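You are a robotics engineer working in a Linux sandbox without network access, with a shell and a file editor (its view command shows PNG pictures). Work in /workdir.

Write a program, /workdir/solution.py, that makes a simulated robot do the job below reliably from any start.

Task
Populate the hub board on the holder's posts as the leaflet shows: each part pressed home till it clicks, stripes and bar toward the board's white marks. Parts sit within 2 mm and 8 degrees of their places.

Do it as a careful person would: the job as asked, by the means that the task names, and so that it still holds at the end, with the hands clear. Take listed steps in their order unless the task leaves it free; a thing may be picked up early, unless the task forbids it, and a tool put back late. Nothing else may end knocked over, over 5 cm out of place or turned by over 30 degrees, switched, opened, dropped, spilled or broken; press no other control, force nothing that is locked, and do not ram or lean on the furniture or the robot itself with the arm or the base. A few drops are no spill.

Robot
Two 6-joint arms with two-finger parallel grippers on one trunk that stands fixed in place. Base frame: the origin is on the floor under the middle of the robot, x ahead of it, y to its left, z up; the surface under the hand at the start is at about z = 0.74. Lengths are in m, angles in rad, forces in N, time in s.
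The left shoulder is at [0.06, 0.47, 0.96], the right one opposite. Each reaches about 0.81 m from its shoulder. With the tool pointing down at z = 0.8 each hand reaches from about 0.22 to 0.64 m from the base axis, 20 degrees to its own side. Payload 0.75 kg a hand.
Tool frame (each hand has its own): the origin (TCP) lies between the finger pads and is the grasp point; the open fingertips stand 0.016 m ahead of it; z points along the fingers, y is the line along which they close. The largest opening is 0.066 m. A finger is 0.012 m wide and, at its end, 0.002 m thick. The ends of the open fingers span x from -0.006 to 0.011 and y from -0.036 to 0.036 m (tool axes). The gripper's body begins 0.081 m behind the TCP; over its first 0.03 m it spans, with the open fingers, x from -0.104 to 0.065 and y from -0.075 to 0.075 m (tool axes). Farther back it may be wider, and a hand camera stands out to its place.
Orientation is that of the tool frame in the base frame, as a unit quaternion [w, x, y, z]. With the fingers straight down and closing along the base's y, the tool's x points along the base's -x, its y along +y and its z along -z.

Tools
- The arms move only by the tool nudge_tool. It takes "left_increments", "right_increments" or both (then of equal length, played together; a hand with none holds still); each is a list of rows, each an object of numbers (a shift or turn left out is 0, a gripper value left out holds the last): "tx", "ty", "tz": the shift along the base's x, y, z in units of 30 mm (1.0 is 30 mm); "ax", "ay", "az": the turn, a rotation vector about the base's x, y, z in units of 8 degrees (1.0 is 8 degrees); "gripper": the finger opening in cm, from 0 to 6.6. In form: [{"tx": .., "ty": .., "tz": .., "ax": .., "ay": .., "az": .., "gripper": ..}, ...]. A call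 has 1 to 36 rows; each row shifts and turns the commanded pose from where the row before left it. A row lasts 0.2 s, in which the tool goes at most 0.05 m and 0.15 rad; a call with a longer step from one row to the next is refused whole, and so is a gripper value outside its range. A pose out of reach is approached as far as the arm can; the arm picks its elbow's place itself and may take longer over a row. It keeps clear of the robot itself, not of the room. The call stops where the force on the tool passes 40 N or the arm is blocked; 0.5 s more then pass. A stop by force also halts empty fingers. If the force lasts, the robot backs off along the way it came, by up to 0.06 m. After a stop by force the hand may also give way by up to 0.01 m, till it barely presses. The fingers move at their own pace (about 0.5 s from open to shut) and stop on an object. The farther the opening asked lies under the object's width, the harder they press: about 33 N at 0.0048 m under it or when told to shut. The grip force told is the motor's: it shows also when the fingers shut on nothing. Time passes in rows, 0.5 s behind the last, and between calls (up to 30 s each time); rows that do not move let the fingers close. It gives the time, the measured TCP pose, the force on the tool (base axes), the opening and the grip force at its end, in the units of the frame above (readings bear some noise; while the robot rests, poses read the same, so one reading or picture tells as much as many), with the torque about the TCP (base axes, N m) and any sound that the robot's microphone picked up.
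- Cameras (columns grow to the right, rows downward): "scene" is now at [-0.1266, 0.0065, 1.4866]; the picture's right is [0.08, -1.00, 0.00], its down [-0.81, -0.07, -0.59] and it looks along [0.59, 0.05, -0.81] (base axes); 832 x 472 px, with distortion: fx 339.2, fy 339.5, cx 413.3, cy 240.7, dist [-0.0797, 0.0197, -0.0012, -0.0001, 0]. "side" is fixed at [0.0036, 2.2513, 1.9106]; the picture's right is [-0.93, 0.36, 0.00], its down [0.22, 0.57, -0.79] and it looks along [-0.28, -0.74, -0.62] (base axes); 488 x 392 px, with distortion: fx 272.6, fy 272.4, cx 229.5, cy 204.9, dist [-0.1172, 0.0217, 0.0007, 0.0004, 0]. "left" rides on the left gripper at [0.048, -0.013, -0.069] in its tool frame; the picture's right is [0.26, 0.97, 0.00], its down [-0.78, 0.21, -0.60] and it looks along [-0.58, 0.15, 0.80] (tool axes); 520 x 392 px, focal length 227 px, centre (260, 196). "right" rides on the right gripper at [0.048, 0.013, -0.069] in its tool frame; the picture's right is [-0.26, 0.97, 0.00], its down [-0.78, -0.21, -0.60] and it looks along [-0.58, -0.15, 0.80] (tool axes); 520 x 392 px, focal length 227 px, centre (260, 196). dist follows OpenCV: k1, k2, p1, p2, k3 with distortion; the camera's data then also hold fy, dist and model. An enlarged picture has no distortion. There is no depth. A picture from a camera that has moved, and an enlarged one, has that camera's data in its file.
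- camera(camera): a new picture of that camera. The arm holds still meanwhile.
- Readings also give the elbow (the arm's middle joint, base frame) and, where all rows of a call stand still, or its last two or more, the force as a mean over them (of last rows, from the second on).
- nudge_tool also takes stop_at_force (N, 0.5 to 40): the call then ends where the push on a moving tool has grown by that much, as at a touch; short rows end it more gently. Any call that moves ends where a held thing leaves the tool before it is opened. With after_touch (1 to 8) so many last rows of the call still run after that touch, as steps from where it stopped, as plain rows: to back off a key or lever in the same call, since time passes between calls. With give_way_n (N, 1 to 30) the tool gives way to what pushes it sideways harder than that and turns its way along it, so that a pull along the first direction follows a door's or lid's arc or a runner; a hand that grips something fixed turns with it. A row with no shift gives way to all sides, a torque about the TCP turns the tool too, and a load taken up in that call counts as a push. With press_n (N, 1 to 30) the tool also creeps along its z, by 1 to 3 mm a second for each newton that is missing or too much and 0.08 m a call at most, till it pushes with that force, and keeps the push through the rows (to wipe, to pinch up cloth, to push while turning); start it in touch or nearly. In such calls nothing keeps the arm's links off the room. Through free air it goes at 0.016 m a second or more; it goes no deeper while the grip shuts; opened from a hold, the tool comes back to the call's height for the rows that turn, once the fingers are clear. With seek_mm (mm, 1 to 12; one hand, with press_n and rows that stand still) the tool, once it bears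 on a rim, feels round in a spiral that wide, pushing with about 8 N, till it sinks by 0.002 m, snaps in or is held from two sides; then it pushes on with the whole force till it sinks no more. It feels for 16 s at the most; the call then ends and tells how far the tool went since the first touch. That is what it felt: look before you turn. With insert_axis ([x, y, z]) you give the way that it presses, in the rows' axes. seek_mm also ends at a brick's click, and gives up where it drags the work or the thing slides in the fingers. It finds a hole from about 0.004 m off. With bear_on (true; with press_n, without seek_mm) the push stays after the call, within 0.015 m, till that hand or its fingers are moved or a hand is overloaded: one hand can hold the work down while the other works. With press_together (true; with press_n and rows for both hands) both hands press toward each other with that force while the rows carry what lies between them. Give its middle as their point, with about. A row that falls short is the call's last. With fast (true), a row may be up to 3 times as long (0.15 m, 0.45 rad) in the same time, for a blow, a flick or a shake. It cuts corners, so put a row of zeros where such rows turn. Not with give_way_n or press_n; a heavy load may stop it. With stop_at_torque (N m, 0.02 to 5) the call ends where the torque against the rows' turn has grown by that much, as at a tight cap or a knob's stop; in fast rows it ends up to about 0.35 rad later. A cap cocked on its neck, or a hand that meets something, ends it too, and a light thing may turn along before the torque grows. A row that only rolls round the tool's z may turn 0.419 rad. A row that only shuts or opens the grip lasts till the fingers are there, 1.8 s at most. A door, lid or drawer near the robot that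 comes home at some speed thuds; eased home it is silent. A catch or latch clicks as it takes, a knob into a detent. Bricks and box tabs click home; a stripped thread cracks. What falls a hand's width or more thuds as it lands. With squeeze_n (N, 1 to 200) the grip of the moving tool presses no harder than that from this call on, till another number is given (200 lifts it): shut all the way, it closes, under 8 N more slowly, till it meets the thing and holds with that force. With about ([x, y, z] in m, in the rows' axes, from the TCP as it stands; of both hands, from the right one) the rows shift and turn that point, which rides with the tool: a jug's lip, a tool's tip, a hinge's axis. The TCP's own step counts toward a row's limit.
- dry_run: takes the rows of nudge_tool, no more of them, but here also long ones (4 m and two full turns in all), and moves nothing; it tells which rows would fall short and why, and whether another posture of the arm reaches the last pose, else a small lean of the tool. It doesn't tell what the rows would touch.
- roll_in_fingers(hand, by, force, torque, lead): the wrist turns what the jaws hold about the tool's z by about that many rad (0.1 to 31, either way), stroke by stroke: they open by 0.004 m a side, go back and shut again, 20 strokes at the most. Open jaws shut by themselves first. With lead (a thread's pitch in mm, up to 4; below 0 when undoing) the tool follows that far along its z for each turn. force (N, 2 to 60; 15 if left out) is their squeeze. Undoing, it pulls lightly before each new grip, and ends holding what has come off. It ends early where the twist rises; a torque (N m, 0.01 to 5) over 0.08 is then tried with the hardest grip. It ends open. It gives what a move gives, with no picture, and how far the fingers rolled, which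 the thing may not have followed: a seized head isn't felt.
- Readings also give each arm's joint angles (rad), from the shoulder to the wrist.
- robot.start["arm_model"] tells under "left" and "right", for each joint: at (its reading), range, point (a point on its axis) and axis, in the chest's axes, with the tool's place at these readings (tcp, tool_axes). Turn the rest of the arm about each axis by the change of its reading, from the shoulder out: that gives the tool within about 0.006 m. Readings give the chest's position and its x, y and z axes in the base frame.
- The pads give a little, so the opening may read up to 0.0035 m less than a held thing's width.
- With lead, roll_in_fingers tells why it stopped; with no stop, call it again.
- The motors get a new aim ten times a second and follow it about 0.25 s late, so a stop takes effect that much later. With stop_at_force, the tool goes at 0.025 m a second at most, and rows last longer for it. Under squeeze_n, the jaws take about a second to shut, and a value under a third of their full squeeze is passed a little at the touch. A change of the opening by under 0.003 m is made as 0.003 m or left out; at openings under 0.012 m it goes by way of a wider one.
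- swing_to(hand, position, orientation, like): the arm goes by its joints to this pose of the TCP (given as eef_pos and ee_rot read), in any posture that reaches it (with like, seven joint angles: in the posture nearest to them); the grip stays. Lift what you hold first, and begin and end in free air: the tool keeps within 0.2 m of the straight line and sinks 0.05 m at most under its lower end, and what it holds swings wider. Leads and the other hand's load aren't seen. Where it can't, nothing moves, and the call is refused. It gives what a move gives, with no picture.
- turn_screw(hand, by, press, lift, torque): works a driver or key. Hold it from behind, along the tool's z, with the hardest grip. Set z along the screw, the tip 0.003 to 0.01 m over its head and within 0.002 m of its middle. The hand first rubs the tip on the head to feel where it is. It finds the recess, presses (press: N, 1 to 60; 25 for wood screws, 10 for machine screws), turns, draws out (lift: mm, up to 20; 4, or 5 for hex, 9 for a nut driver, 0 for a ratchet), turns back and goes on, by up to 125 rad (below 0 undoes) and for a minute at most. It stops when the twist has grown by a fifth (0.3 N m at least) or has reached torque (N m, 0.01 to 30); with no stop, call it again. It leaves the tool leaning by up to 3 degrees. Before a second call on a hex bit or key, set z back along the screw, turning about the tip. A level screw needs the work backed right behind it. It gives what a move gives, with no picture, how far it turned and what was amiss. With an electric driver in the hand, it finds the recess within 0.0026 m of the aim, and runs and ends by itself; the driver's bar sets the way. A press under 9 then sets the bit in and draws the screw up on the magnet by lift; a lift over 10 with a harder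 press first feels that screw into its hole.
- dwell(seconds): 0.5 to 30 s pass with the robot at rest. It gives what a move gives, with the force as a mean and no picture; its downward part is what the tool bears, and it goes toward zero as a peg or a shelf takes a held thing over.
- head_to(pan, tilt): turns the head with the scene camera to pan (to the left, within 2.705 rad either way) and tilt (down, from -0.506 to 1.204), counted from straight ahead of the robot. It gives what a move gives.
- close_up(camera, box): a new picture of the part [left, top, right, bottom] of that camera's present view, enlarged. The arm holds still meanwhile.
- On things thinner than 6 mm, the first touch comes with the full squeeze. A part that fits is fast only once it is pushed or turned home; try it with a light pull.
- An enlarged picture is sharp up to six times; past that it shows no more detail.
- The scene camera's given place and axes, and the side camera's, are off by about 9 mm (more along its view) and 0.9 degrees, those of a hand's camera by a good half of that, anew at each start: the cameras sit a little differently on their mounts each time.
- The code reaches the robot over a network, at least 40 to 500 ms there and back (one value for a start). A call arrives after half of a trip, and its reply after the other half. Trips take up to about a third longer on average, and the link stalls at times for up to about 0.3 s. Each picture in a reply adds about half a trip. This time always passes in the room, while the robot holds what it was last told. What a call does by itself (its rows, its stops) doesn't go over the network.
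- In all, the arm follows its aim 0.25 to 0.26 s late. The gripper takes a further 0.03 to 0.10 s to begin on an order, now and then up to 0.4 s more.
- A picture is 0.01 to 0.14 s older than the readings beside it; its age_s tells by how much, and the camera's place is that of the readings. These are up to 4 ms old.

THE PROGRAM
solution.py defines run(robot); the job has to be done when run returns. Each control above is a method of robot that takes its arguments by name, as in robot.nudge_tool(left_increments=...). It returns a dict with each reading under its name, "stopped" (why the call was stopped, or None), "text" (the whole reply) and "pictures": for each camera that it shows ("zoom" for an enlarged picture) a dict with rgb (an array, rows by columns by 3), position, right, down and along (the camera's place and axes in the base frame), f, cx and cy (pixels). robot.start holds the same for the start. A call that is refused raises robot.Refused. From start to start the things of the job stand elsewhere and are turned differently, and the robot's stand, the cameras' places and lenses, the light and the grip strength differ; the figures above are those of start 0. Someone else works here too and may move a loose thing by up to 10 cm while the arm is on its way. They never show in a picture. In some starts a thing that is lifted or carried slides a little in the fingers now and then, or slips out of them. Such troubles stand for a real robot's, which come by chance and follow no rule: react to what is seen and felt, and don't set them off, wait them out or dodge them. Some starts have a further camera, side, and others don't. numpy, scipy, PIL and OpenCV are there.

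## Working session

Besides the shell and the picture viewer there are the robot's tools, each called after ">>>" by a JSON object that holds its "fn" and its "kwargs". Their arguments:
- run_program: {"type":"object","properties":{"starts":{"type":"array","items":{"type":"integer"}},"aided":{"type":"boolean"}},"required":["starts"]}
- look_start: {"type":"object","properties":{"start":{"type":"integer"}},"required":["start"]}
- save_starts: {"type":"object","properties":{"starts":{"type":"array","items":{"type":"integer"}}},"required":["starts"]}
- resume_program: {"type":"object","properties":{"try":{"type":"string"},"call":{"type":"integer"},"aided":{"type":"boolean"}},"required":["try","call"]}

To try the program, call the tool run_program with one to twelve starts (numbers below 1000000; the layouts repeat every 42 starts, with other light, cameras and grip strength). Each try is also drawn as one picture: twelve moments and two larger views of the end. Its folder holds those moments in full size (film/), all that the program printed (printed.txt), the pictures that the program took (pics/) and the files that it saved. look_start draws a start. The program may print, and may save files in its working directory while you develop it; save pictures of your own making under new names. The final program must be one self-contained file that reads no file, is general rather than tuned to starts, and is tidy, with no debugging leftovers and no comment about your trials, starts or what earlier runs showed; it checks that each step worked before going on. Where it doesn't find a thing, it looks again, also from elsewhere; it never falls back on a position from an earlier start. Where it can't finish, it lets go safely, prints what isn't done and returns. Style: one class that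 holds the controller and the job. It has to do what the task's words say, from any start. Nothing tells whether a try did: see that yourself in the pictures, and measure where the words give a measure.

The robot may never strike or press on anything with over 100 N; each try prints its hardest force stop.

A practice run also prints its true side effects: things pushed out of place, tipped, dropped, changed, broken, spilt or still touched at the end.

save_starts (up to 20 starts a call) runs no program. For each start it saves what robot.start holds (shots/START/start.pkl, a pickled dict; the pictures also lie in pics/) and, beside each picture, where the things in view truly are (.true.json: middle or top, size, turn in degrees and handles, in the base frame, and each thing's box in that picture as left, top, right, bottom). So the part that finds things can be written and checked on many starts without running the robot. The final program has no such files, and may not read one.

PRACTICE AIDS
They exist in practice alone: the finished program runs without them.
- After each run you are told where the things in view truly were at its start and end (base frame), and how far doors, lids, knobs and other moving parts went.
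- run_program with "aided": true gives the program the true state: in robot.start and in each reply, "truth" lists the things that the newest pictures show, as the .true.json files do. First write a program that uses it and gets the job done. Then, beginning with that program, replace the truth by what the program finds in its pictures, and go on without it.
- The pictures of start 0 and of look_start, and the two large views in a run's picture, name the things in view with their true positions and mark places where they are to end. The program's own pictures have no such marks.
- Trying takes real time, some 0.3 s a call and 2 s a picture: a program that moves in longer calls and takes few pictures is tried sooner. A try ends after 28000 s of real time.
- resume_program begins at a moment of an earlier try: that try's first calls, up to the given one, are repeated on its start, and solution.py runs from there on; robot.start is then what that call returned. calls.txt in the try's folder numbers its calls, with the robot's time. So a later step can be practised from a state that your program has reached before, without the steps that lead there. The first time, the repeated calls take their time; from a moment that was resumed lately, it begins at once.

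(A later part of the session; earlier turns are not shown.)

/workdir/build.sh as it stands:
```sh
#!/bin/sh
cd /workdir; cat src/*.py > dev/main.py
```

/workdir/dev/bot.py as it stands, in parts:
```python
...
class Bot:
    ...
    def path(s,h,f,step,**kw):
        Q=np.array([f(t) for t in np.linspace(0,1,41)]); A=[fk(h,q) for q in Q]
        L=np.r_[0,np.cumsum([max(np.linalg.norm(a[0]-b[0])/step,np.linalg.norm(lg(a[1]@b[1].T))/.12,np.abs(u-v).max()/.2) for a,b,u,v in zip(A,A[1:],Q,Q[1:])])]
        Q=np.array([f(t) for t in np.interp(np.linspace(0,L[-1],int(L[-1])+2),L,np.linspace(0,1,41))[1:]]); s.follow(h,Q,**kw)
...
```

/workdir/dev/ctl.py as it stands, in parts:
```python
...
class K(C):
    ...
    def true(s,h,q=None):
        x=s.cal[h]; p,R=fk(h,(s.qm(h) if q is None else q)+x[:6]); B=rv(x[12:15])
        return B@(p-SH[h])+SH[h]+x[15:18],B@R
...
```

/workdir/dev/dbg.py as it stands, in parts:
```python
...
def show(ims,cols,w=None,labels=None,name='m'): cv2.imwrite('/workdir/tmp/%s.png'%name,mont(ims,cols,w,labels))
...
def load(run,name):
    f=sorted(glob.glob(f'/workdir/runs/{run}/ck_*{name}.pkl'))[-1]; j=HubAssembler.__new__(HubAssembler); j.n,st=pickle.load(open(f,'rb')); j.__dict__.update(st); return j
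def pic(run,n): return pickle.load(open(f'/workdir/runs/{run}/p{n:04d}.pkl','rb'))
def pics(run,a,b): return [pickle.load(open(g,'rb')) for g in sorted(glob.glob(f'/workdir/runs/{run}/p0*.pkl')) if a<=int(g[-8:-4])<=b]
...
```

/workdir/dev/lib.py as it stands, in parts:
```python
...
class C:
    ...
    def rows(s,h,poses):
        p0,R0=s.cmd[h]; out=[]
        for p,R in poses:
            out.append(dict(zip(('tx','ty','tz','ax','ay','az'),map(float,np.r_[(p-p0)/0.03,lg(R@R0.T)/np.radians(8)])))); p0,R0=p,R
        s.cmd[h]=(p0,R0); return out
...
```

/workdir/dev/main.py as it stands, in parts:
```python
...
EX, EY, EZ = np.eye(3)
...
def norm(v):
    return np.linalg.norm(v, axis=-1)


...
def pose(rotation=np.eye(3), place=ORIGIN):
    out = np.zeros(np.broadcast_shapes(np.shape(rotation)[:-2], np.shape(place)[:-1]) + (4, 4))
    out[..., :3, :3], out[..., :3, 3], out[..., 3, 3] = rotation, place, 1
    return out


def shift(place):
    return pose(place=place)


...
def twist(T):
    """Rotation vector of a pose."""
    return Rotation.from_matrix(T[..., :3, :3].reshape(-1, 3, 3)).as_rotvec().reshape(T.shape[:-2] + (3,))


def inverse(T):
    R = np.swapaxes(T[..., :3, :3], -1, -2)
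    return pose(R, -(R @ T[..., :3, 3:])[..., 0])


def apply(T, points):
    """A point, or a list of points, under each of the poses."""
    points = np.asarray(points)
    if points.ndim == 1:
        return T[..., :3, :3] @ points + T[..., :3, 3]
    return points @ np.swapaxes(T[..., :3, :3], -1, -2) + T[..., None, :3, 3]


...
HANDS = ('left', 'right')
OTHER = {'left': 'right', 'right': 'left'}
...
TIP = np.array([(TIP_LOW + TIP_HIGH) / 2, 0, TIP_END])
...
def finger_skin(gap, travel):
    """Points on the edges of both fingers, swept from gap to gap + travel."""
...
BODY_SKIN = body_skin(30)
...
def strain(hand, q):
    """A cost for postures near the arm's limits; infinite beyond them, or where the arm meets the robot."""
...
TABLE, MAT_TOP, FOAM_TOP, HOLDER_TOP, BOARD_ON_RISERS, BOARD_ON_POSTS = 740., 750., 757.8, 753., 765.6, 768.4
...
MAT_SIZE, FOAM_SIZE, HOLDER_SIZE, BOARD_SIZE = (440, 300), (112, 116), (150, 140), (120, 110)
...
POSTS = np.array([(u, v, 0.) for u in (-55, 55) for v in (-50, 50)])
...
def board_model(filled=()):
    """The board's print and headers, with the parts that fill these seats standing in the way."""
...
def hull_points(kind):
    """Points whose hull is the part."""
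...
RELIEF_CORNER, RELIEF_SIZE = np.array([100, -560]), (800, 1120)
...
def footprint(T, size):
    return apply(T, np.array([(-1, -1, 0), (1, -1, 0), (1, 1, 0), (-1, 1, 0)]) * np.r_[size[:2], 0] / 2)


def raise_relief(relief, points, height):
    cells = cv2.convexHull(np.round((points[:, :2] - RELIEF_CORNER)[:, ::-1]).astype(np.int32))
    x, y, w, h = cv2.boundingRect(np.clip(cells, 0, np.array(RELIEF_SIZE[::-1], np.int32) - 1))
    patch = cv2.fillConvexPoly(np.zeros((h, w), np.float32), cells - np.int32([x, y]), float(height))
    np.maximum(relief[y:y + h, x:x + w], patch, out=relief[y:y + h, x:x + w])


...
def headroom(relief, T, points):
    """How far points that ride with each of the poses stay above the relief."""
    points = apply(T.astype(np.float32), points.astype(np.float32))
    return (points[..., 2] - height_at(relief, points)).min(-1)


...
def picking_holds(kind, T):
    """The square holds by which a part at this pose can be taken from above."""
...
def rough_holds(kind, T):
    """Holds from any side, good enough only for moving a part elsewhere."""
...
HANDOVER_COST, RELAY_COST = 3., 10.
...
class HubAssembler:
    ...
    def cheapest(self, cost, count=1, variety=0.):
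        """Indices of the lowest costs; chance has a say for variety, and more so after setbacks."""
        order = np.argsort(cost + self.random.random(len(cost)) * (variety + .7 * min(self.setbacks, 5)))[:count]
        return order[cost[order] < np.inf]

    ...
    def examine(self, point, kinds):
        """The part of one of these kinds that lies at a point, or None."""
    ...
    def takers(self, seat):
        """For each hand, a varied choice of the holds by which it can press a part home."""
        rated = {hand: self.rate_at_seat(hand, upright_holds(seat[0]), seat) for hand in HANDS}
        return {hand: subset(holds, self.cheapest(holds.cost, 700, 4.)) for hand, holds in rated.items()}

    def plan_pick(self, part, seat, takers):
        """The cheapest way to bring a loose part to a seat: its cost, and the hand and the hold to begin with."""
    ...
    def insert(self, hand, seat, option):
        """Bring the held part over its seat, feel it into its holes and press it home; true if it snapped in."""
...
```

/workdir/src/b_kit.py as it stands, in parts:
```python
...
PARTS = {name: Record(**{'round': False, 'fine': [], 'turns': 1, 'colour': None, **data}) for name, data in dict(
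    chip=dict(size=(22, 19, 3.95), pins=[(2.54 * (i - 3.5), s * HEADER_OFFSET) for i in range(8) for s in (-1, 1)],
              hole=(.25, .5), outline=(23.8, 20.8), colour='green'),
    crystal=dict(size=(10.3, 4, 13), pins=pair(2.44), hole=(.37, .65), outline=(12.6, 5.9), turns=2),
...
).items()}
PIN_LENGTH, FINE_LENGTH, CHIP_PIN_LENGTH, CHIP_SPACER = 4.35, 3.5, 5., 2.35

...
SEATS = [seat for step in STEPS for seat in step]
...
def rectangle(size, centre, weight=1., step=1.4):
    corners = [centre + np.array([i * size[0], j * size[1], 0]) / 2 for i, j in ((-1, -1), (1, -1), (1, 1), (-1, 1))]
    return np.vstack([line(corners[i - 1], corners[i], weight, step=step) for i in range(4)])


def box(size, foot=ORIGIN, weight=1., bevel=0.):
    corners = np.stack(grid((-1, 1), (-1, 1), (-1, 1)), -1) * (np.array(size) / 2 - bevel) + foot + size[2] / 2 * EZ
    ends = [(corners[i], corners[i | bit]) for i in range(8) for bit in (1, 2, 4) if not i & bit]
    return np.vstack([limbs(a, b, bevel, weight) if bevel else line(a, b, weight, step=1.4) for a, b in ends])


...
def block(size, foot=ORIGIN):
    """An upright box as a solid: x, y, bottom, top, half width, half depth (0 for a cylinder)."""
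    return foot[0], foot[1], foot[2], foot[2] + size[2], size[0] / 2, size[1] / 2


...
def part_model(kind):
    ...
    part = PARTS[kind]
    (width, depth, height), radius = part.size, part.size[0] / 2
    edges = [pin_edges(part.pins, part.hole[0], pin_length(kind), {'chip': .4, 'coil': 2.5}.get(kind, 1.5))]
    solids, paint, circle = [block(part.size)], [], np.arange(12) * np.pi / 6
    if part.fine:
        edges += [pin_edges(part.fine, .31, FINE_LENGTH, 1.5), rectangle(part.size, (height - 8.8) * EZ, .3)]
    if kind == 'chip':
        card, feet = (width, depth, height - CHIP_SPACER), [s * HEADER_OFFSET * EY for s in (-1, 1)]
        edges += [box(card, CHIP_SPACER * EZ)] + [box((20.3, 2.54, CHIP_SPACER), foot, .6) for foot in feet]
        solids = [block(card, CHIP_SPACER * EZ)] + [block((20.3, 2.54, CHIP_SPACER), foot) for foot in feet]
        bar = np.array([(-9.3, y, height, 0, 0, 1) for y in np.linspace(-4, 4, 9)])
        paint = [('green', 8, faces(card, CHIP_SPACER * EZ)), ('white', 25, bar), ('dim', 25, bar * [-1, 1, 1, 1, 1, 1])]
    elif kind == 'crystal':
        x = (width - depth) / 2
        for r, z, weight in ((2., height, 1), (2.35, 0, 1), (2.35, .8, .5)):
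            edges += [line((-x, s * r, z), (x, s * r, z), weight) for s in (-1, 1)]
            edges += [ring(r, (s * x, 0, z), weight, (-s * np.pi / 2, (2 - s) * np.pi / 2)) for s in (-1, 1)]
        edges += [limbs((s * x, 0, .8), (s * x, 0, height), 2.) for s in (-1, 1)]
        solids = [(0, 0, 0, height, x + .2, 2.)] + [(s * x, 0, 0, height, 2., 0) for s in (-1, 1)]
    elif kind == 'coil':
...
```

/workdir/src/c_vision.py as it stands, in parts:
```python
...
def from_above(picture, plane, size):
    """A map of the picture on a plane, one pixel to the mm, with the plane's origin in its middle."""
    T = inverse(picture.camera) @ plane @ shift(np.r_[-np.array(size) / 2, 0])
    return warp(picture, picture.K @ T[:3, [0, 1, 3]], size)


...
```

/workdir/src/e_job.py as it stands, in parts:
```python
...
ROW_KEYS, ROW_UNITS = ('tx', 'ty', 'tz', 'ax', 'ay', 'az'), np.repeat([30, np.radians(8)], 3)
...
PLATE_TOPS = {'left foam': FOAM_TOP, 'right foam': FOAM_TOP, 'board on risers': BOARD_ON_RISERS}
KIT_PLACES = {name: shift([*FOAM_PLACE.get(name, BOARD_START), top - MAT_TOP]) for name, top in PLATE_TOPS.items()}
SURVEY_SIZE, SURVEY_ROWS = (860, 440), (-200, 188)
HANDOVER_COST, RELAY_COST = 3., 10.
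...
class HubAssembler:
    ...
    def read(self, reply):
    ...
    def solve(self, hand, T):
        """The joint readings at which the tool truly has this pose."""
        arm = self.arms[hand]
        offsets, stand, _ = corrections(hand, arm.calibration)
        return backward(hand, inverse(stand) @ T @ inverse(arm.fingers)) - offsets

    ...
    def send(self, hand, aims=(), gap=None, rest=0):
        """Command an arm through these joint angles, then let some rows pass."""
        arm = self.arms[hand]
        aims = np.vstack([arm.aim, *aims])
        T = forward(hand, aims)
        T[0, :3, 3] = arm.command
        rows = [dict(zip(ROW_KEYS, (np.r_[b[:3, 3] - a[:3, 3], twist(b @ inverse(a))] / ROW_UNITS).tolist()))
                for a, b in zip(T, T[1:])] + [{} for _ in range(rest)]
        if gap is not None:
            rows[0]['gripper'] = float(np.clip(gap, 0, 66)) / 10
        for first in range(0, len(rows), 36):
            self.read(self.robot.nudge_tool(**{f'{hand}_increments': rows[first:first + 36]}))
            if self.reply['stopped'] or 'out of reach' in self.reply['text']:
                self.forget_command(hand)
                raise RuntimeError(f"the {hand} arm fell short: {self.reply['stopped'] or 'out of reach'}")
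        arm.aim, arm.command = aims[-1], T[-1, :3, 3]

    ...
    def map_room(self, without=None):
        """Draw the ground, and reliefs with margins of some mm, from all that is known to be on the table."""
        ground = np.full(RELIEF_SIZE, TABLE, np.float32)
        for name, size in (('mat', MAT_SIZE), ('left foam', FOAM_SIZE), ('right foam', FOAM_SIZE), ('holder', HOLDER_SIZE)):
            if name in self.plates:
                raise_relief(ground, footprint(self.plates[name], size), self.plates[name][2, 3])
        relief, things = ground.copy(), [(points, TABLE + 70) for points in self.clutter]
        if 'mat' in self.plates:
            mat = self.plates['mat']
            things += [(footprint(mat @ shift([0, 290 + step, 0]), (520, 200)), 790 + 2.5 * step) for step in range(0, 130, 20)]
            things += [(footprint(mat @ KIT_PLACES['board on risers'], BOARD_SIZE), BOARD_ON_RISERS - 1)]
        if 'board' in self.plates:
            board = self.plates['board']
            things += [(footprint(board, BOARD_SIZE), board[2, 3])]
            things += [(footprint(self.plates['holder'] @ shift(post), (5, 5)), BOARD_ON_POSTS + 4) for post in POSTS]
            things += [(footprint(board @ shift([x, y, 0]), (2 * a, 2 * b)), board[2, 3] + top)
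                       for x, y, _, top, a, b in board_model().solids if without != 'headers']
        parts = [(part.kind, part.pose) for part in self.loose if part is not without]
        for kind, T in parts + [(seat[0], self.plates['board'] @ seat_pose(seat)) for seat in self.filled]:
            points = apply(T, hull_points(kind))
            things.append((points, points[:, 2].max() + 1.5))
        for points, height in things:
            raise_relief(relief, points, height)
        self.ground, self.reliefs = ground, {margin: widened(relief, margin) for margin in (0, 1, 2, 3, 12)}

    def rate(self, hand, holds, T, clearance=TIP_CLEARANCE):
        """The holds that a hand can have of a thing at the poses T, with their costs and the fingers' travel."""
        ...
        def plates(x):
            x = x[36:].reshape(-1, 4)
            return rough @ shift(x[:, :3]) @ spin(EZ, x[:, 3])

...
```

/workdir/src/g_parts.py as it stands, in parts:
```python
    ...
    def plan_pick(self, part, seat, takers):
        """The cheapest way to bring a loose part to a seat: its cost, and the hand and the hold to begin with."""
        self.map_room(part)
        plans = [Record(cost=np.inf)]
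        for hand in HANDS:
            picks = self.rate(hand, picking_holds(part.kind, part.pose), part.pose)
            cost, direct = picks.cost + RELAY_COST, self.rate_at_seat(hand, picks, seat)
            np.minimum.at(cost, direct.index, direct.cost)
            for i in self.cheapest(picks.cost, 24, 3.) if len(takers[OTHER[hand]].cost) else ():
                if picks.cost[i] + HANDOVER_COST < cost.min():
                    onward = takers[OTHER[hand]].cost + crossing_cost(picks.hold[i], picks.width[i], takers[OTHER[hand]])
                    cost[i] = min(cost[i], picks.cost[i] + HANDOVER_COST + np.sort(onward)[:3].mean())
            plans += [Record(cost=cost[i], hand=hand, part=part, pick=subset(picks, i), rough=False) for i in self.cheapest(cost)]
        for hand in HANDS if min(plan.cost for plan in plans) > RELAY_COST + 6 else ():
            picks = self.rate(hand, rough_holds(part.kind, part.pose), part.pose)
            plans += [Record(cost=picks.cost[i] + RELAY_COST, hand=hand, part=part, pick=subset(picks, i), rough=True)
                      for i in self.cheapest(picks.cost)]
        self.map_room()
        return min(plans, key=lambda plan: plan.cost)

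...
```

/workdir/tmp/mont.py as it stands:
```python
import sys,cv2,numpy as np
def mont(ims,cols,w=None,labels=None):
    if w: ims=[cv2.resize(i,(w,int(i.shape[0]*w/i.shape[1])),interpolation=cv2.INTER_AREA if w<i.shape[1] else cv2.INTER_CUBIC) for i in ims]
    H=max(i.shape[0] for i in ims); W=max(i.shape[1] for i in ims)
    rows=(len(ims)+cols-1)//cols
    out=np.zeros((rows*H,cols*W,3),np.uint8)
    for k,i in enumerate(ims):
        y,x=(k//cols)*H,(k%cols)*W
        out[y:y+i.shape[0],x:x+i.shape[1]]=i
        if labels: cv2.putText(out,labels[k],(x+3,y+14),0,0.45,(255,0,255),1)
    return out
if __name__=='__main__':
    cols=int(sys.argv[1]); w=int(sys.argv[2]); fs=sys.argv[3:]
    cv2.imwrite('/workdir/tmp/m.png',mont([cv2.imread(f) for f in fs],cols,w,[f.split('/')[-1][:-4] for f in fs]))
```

View /workdir/tmp/m.png

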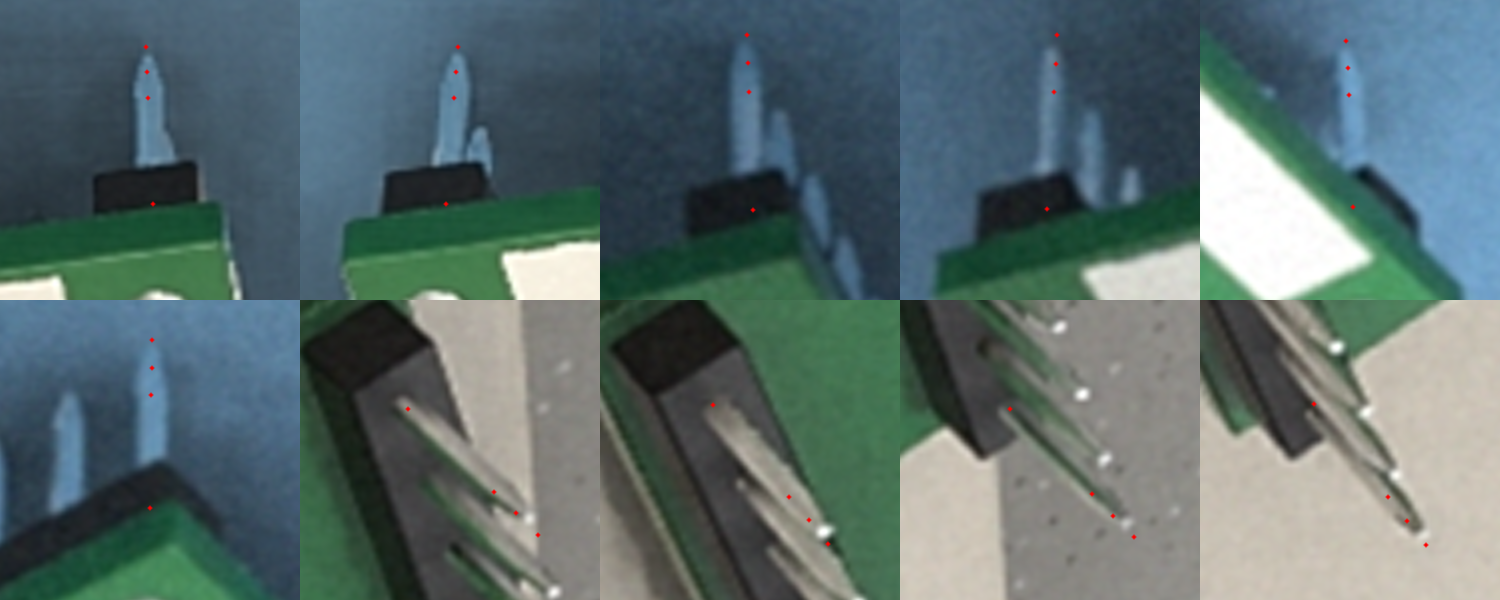

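```bash
cd /workdir; python - <<'E'
p='src/b_kit.py'; s=open(p).read()
s=s.replace("chip=dict(size=(22, 19, 3.95)","chip=dict(size=(22, 19, 4.1)").replace("hole=(.25, .5), outline=(23.8","hole=(.34, .5), outline=(23.8")
s=s.replace("4.35, 3.5, 5., 2.35","4.35, 3.5, 5.5, 2.5")
old=s[s.index("        edges += [box(card, CHIP_SPACER * EZ)]"):s.index("        paint = [('green', 8")]
new='''        blocks = [(card, CHIP_SPACER * EZ), ((9.9, 3.9, 1.6), np.array([.9, 0, height]))]
        blocks += [((20.3, 2.54, CHIP_SPACER), foot) for foot in feet]
        edges += [box(*piece, weight) for piece, weight in zip(blocks, (1, .4, .6, .6))]
        edges += [rectangle((3.2, 11.2), np.array([-9, 0, height]))]
        solids = [block(*piece) for piece in blocks]
        bar = np.array([(-9, y, height, 0, 0, 1) for y in np.linspace(-4, 4, 9)])
'''
s=s.replace(old,new)
open(p,'w').write(s)
p='src/e_job.py'; s=open(p).read()
old=s[s.index("        rows = [dict(zip(ROW_KEYS"):s.index("        if gap is not None:\n            rows[0]")]
new='''        rows = []
        for step in np.c_[np.diff(T[:, :3, 3], axis=0), twist(T[1:] @ inverse(T[:-1]))]:
            count = 1 + int(max(norm(step[:3]) / 49, norm(step[3:]) / .147))
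            rows += [dict(zip(ROW_KEYS, (step / count / ROW_UNITS).tolist())) for _ in range(count)]
        rows += [{} for _ in range(rest)]
'''
s=s.replace(old,new)
open(p,'w').write(s)
E
./build.sh; cat > tmp/a.py <<'E'
import sys; sys.path.insert(0,'/workdir/dev')
from dbg import *
for R,n in (('036_start7',146),('036_start24',144),('036_start31',82),('037_start0',87)):
    j=load(R,'survey'); P=pics(R,n-3,n)[-2:]; it=iter(P+P); j.look=lambda *a,**k: next(it); r=j.examine(P[-1].point,['chip']); print(r.share,r.score,r.pose[:3].round(2).tolist())
j=load('037_start0','board'); part=[p for p in j.loose if p.kind=='chip'][0]; part.pose=r.pose; print(twist(np.eye(4)[None][:0]).shape)
j.map_room(part)
for H in (picking_holds('chip',part.pose),rough_holds('chip',part.pose)):
  for h in HANDS:
    T=part.pose@inverse(H.hold); st=strain(h,j.solve(h,T)); r=headroom(j.reliefs[0],T,finger_skin(19,4)); b=headroom(j.reliefs[12],T,BODY_SKIN)
    print(h,len(T),(st<np.inf).sum(),(r>.85).sum(),(b>2).sum(),len(j.rate(h,H,part.pose).cost), r.max(initial=0))
p=j.plan_pick(part,SEATS[0],j.takers(SEATS[0])); print(p.cost,p.hand,p.pick.cost)
E
python tmp/a.py
```

```text
0.7910556982752236 134.87926897981072 [[0.83, 0.56, 0.0, 322.4], [-0.56, 0.83, -0.0, -230.57], [-0.0, -0.0, 1.0, 755.5]]
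0.7564181262776669 128.32909747033173 [[0.59, 0.81, 0.0, 375.33], [-0.81, 0.59, -0.0, -154.84], [-0.0, 0.0, 1.0, 755.5]]
0.720917823203786 137.37851011826248 [[0.08, -1.0, -0.0, 518.63], [1.0, 0.08, 0.0, -42.64], [-0.0, -0.0, 1.0, 755.41]]
0.7290726563820187 108.74527977714037 [[0.21, -0.98, -0.0, 257.73], [-0.98, -0.21, -0.0, -167.99], [0.0, 0.0, -1.0, 745.7]]
(0, 3)
left 16392 0 435 10834 0 2.4000244
right 16392 4938 435 10834 53 2.4000244
left 1492 1 1318 1048 0 2.0
right 1492 455 1318 1048 259 2.0
11.71117733969572 right 2.9898526199222175
```

```bash
cd /workdir; python - <<'E'
p='src/g_parts.py'; s=open(p).read()
old=s[s.index("            for i in self.cheapest(picks.cost, 24, 3.)"):s.index("                if picks.cost[i] + HANDOVER_COST < cost.min():")]
new='''            covered = apply(inverse(picks.hold), TIP - 4 * EZ)[:, 2] - 3 * picks.hold[:, 2, 2]
            sample = np.concatenate([self.cheapest(picks.cost + k * covered, 8, 2.5) for k in (1.2, .5, .2, 0)])
            for i in sample if len(takers[OTHER[hand]].cost) else ():
'''
s=s.replace(old,new)
open(p,'w').write(s)
E
./build.sh; python tmp/t8.py 2>&1 | cut -c1-170
```

```text
036_start24 [array([387., -53., 750.]), array([394.,  43., 750.]), array([394.,  43., 750.])]
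jack       [533. -94. 755.] cost 4.3 right own 0.6  direct 4.1 offers 0 99.0 meet None 0.5s 0.0s
crystal    [614.   4. 752.] cost inf
small_cap  [420.  73. 754.] cost 11.5 left own 1.5  direct 99.0 offers 0 99.0 meet None 0.2s 0.0s
usb        [349.  54. 753.] cost 5.9 right own 1.8  direct 99.0 offers 397 0.9 meet ('1.5', array([419., -13., 804.])) 1.7s 0.8s
usb        [329.  16. 745.] cost 13.4 left own 3.4  direct 99.0 offers 0 99.0 meet None 1.3s 0.1s
fuse       [331. -28. 742.] cost 13.6 right own 3.6  direct 99.0 offers 0 99.0 meet None 0.8s 0.1s
small_cap  [354. -33. 754.] cost 9.4 right own 2.5  direct 99.0 offers 62 3.8 meet ('4.5', array([379.,  33., 803.])) 1.1s 0.7s
fuse       [349. -86. 752.] cost 10.1 right own 4.2  direct 99.0 offers 236 2.9 meet ('3.3', array([420., -13., 804.])) 0.8s 0.8s
coil       [ 383. -117.  756.] cost 13.6 right own 3.6 rough direct 99.0 offers 0 99.0 meet None 0.2s 0.1s
chip       [ 376. -155.  754.] cost 10.9 right own 0.9  direct 99.0 offers 0 99.0 meet None 0.5s 0.0s
fuse       [ 379. -205.  752.] cost 10.6 right own 3.8  direct 99.0 offers 113 3.8 meet ('4.4', array([371.,  -4., 807.])) 0.6s 0.7s
small_cap  [ 340. -246.  744.] cost 9.3 right own 2.5  direct 99.0 offers 57 3.6 meet ('4.0', array([422., -12., 801.])) 0.9s 0.7s
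usb        [ 548. -257.  743.] cost 5.1 right own 0.9  direct 99.0 offers 317 1.1 meet ('1.6', array([380.,  -9., 808.])) 0.8s 0.7s
usb        [ 609. -131.  753.] cost 15.4 right own 5.4 rough direct 99.0 offers 34 3.5 meet ('3.9', array([406.,   1., 803.])) 0.3s 0.7s
host       [385.   0. 755.] cost 6.8 right own 0.6  direct 99.0 offers 40 2.9 meet ('3.6', array([370.,  40., 807.])) 0.5s 0.7s
small_cap  [325. 152. 748.] cost 8.2 left own 2.0  direct 99.0 offers 62 2.8 meet ('3.8', array([430.,  51., 825.])) 1.6s 0.7s
fuse       [418. 189. 761.] cost 1.1 left own 0.9  direct 0.9 offers 0 99.0 meet None 0.2s 0.0s
large_cap  [647. 202. 746.] cost 15.6 left own 5.6 rough direct 99.0 offers 0 99.0 meet None 0.2s 0.0s
036_start7 [array([367., -73., 750.]), array([367.,   7., 758.]), array([367.,  71., 758.])]
small_cap  [ 357. -147.  754.] cost 9.9 right own 2.5  direct 99.0 offers 21 3.8 meet ('4.9', array([319., -54., 826.])) 0.7s 0.7s
small_cap  [ 322. -145.  754.] cost 6.4 right own 5.8  direct 3.6 offers 0 99.0 meet None 0.8s 0.1s
fuse       [ 296. -115.  752.] cost 10.7 right own 4.6  direct 99.0 offers 110 3.0 meet ('3.5', array([354.,  39., 801.])) 1.6s 0.8s
small_cap  [ 338. -108.  754.] cost 10.3 right own 2.5  direct 99.0 offers 21 4.6 meet ('5.5', array([361.,  38., 805.])) 0.7s 0.7s
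fuse       [330. -66. 752.] cost 10.3 right own 4.2  direct 99.0 offers 105 3.1 meet ('3.6', array([355.,  -5., 802.])) 1.0s 0.7s
jack       [565. -71. 755.] cost 14.2 right own 4.2 rough direct 99.0 offers 0 99.0 meet None 0.3s 0.0s
large_cap  [ 584. -116.  756.] cost 13.7 right own 3.7 rough direct 99.0 offers 1 9.2 meet ('10.4', array([340., -53., 823.])) 0.2s 0.1s
usb        [ 484. -252.  753.] cost 5.3 right own 1.5  direct 99.0 offers 340 0.8 meet ('1.2', array([356.,  -5., 804.])) 0.8s 0.7s
coil       [ 439. -256.  760.] cost 0.7 right own 0.7  direct 0.7 offers 0 99.0 meet None 0.5s 0.0s
chip       [ 323. -231.  754.] cost 3.2 right own 1.9  direct 2.7 offers 0 99.0 meet None 0.3s 0.0s
usb        [ 300. -356.  743.] cost 6.0 right own 1.5  direct 99.0 offers 220 1.4 meet ('2.0', array([332., -11., 806.])) 0.8s 0.7s
small_cap  [ 318. -381.  744.] cost 10.6 right own 3.6  direct 99.0 offers 30 3.7 meet ('4.4', array([334., -10., 803.])) 0.7s 0.7s
fuse       [ 483. -378.  742.] cost 11.5 right own 5.4  direct 99.0 offers 110 3.0 meet ('3.6', array([355., -53., 800.])) 0.8s 0.8s
host       [271.  45. 746.] cost 11.8 left own 6.1  direct 6.6 offers 0 99.0 meet None 0.3s 0.1s
fuse       [409. 121. 744.] cost 14.4 left own 4.4 rough direct 99.0 offers 0 99.0 meet None 0.4s 0.1s
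usb        [437.  89. 753.] cost 5.1 left own 1.0  direct 99.0 offers 365 1.1 meet ('1.6', array([373., -34., 805.])) 0.8s 0.8s
036_start31 [array([419., -67., 758.]), array([364.,  13., 750.]), array([356., 110., 750.])]
host       [529.  -7. 755.] cost 6.1 right own 1.5  direct 99.0 offers 37 1.4 meet ('1.6', array([392., -52., 807.])) 0.2s 0.7s
chip       [519. -42. 755.] cost 11.4 right own 1.4  direct 99.0 offers 0 99.0 meet None 0.2s 0.0s
fuse       [635. 144. 754.] cost 7.0 left own 4.9  direct 4.4 offers 0 99.0 meet None 0.1s 0.0s
large_cap  [435. 178. 756.] cost 13.6 left own 3.6 rough direct 99.0 offers 0 99.0 meet None 0.2s 0.0s
usb        [414. 155. 753.] cost 10.7 left own 0.7  direct 99.0 offers 0 99.0 meet None 0.1s 0.0s
small_cap  [390. 173. 754.] cost 12.2 left own 2.2  direct 99.0 offers 0 99.0 meet None 0.1s 0.0s
small_cap  [352. 167. 754.] cost 11.5 left own 1.5  direct 99.0 offers 0 99.0 meet None 0.1s 0.0s
jack       [382.  75. 755.] cost 10.3 left own 0.3  direct 99.0 offers 0 99.0 meet None 0.1s 0.0s
fuse       [391.  44. 752.] cost 12.0 left own 2.0  direct 99.0 offers 0 99.0 meet None 0.3s 0.0s
small_cap  [432.  99. 754.] cost 11.5 left own 1.5  direct 99.0 offers 0 99.0 meet None 0.1s 0.0s
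crystal    [493. 231. 752.] cost 13.9 left own 3.9  direct 99.0 offers 0 99.0 meet None 0.1s 0.0s
fuse       [331. 211. 742.] cost 16.7 left own 6.7 rough direct 99.0 offers 0 99.0 meet None 0.4s 0.0s
usb        [347. -39. 753.] cost 5.0 right own 1.1  direct 99.0 offers 608 0.8 meet ('1.3', array([385.,  -8., 807.])) 0.8s 0.7s
coil       [377. -75. 756.] cost 10.6 right own 0.6  direct 99.0 offers 0 99.0 meet None 0.5s 0.1s
usb        [ 414. -124.  753.] cost 5.0 right own 1.5  direct 99.0 offers 793 0.5 meet ('1.0', array([387., -12., 803.])) 0.9s 0.8s
fuse       [ 332. -130.  742.] cost 10.0 right own 4.2  direct 99.0 offers 387 2.8 meet ('3.3', array([391., -11., 801.])) 0.8s 0.8s
small_cap  [ 554. -136.  744.] cost 17.0 right own 7.0 rough direct 99.0 offers 0 99.0 meet None 0.1s 0.1s
```

```bash
cd /workdir; python - <<'E'
import json,glob,collections
names=collections.Counter()
for s in range(42):
  for f in glob.glob(f'shots/{s}/pics/*.true.json'):
    for t in json.load(open(f))['things']:
        names[t['name']]+=1
print(names)
E
```

```text
Counter({'upright usb socket': 552, 'small capacitor': 544, 'box fuse': 476, 'large hub board': 168, 'square usb socket': 168, 'power jack': 168, 'chip module': 168, 'large capacitor': 164, 'tall crystal': 156, 'choke coil': 96, 'hub kit board': 12, 'board holder': 8, 'yellow towel': 4})
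```

```bash
cd /workdir; cat > tmp/a.py <<'E'
import sys; sys.path.insert(0,'/workdir/dev')
from dbg import *
import os
ims=[]
for s in (10,22,33,28):
    f=glob.glob(f'shots/{s}/pics/*side.png')
    if f: im=cv2.imread(f[0]); ims.append(cv2.resize(im[90:290,60:330],None,fx=2.6,fy=2.6,interpolation=cv2.INTER_CUBIC))
    im=cv2.imread(glob.glob(f'shots/{s}/pics/*scene.png')[0]); ims.append(cv2.resize(im[60:300,260:584],(702,520),interpolation=cv2.INTER_CUBIC))
show(ims[:4],2)
E
python tmp/a.py
```

```text
(no output)
```

View /workdir/tmp/m.png

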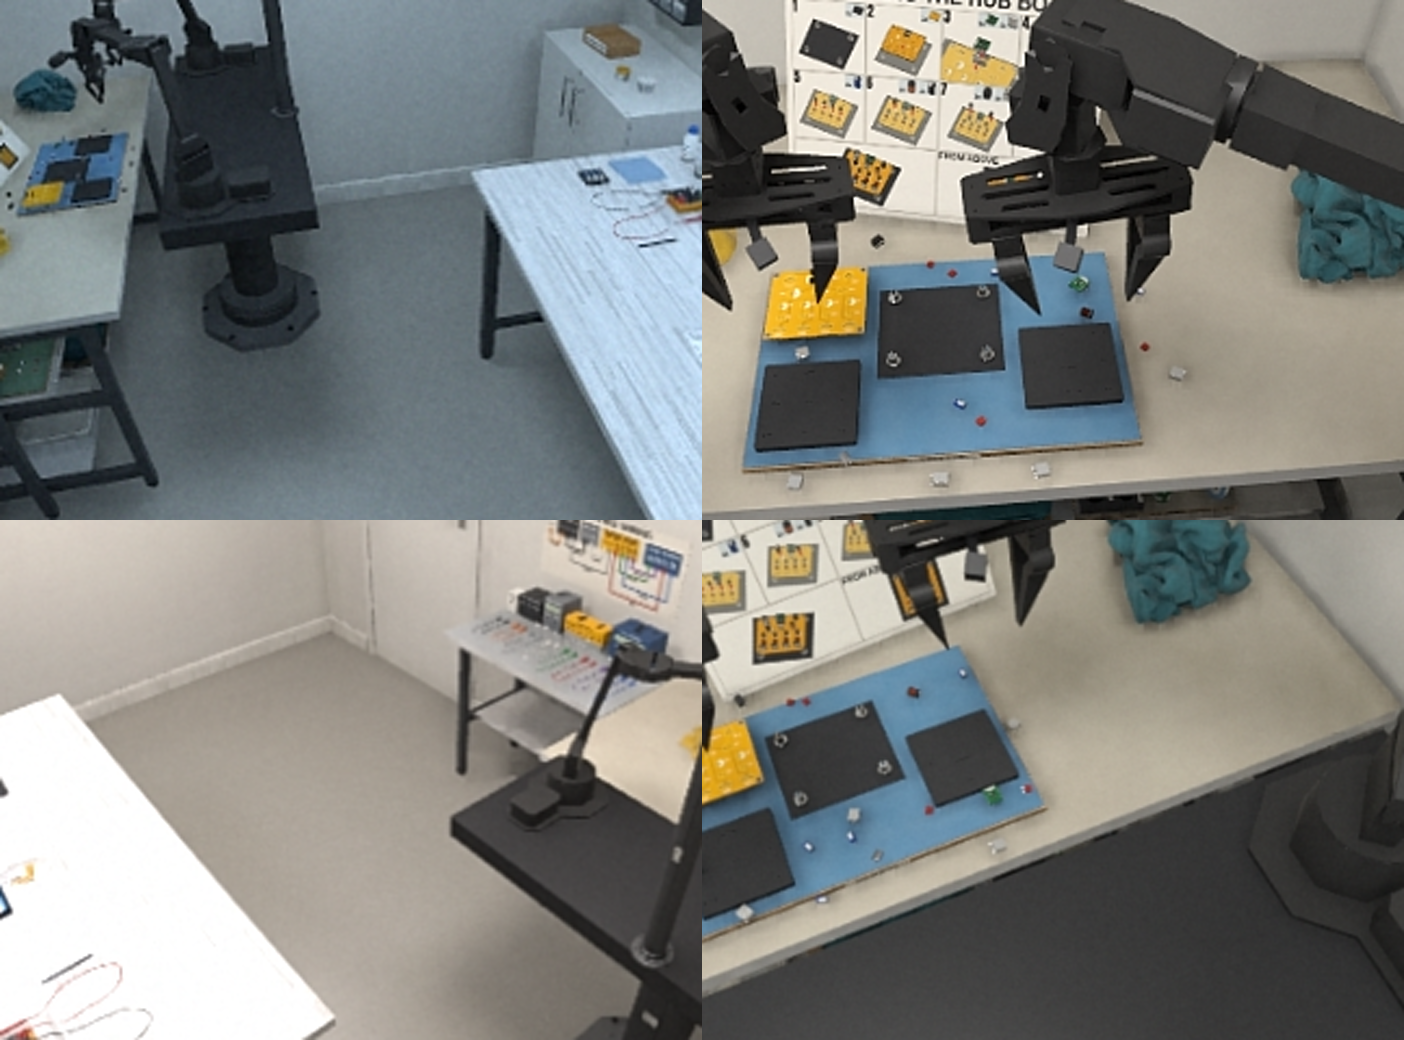

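```bash
cd /workdir; python - <<'E'
p='src/e_job.py'; s=open(p).read()
s=s.replace("SURVEY_SIZE, SURVEY_ROWS = (860, 440), (-200, 188)","SURVEY_SIZE, SURVEY_ROWS, LEAFLET_FOOT = (860, 480), (-200, 215), 190")
old=s[s.index("        ground = np.full(RELIEF_SIZE"):s.index("        parts = [(part.kind, part.pose) for part in self.loose")]
new='''        ground = np.full(RELIEF_SIZE, TABLE, np.float32)
        for name, size in PLATE_SIZES.items():
            if name in self.plates:
                raise_relief(ground, footprint(self.plates[name], size), self.plates[name][2, 3])
        relief, things = ground.copy(), [(points, TABLE + 70) for points in self.clutter]
        if 'mat' in self.plates:
            mat = self.plates['mat']
            foot = max([LEAFLET_FOOT] + [apply(inverse(mat) @ part.pose, hull_points(part.kind))[:, 1].max() + 14
                                         for part in self.loose])
            things += [(footprint(mat @ shift([0, foot + 100 + step, 0]), (520, 200)), 790 + 2.5 * step)
                       for step in range(0, 130, 20)]
            things += [(footprint(mat @ KIT_PLACES['board on risers'] @ shift([0, v, 0]), (BOARD_SIZE[0], 14)), BOARD_ON_RISERS - 1)
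                       for v in RISERS]
        if 'board' in self.plates:
            board = self.plates['board']
            things += [(footprint(self.plates['holder'] @ shift(post), (5, 5)), BOARD_ON_POSTS + 4) for post in POSTS]
            things += [(footprint(board @ shift([x, y, 0]), (2 * a, 2 * b)), board[2, 3] + top)
                       for x, y, _, top, a, b in board_model().solids if without != 'headers']
'''
s=s.replace(old,new)
s=s.replace("KIT_PLACES = {","PLATE_SIZES = {'mat': MAT_SIZE, 'left foam': FOAM_SIZE, 'right foam': FOAM_SIZE, 'holder': HOLDER_SIZE, 'board': BOARD_SIZE}\nKIT_PLACES = {")
open(p,'w').write(s)
E
cat > tmp/a.py <<'E'
import sys; sys.path.insert(0,'/workdir/dev')
from dbg import *
j=load('037_start0','board'); ims=[]
for n in (173,175,205,206):
    p=pic('037_start0',n); im,ins=from_above(p,j.plates['mat']@shift([-150,75,14]),(180,180)); ims.append(cv2.resize((im*ins[...,None])[::-1,:,::-1].astype(np.uint8),None,fx=2,fy=2))
show(ims,4)
E
python tmp/a.py
```

```text
(no output)
```

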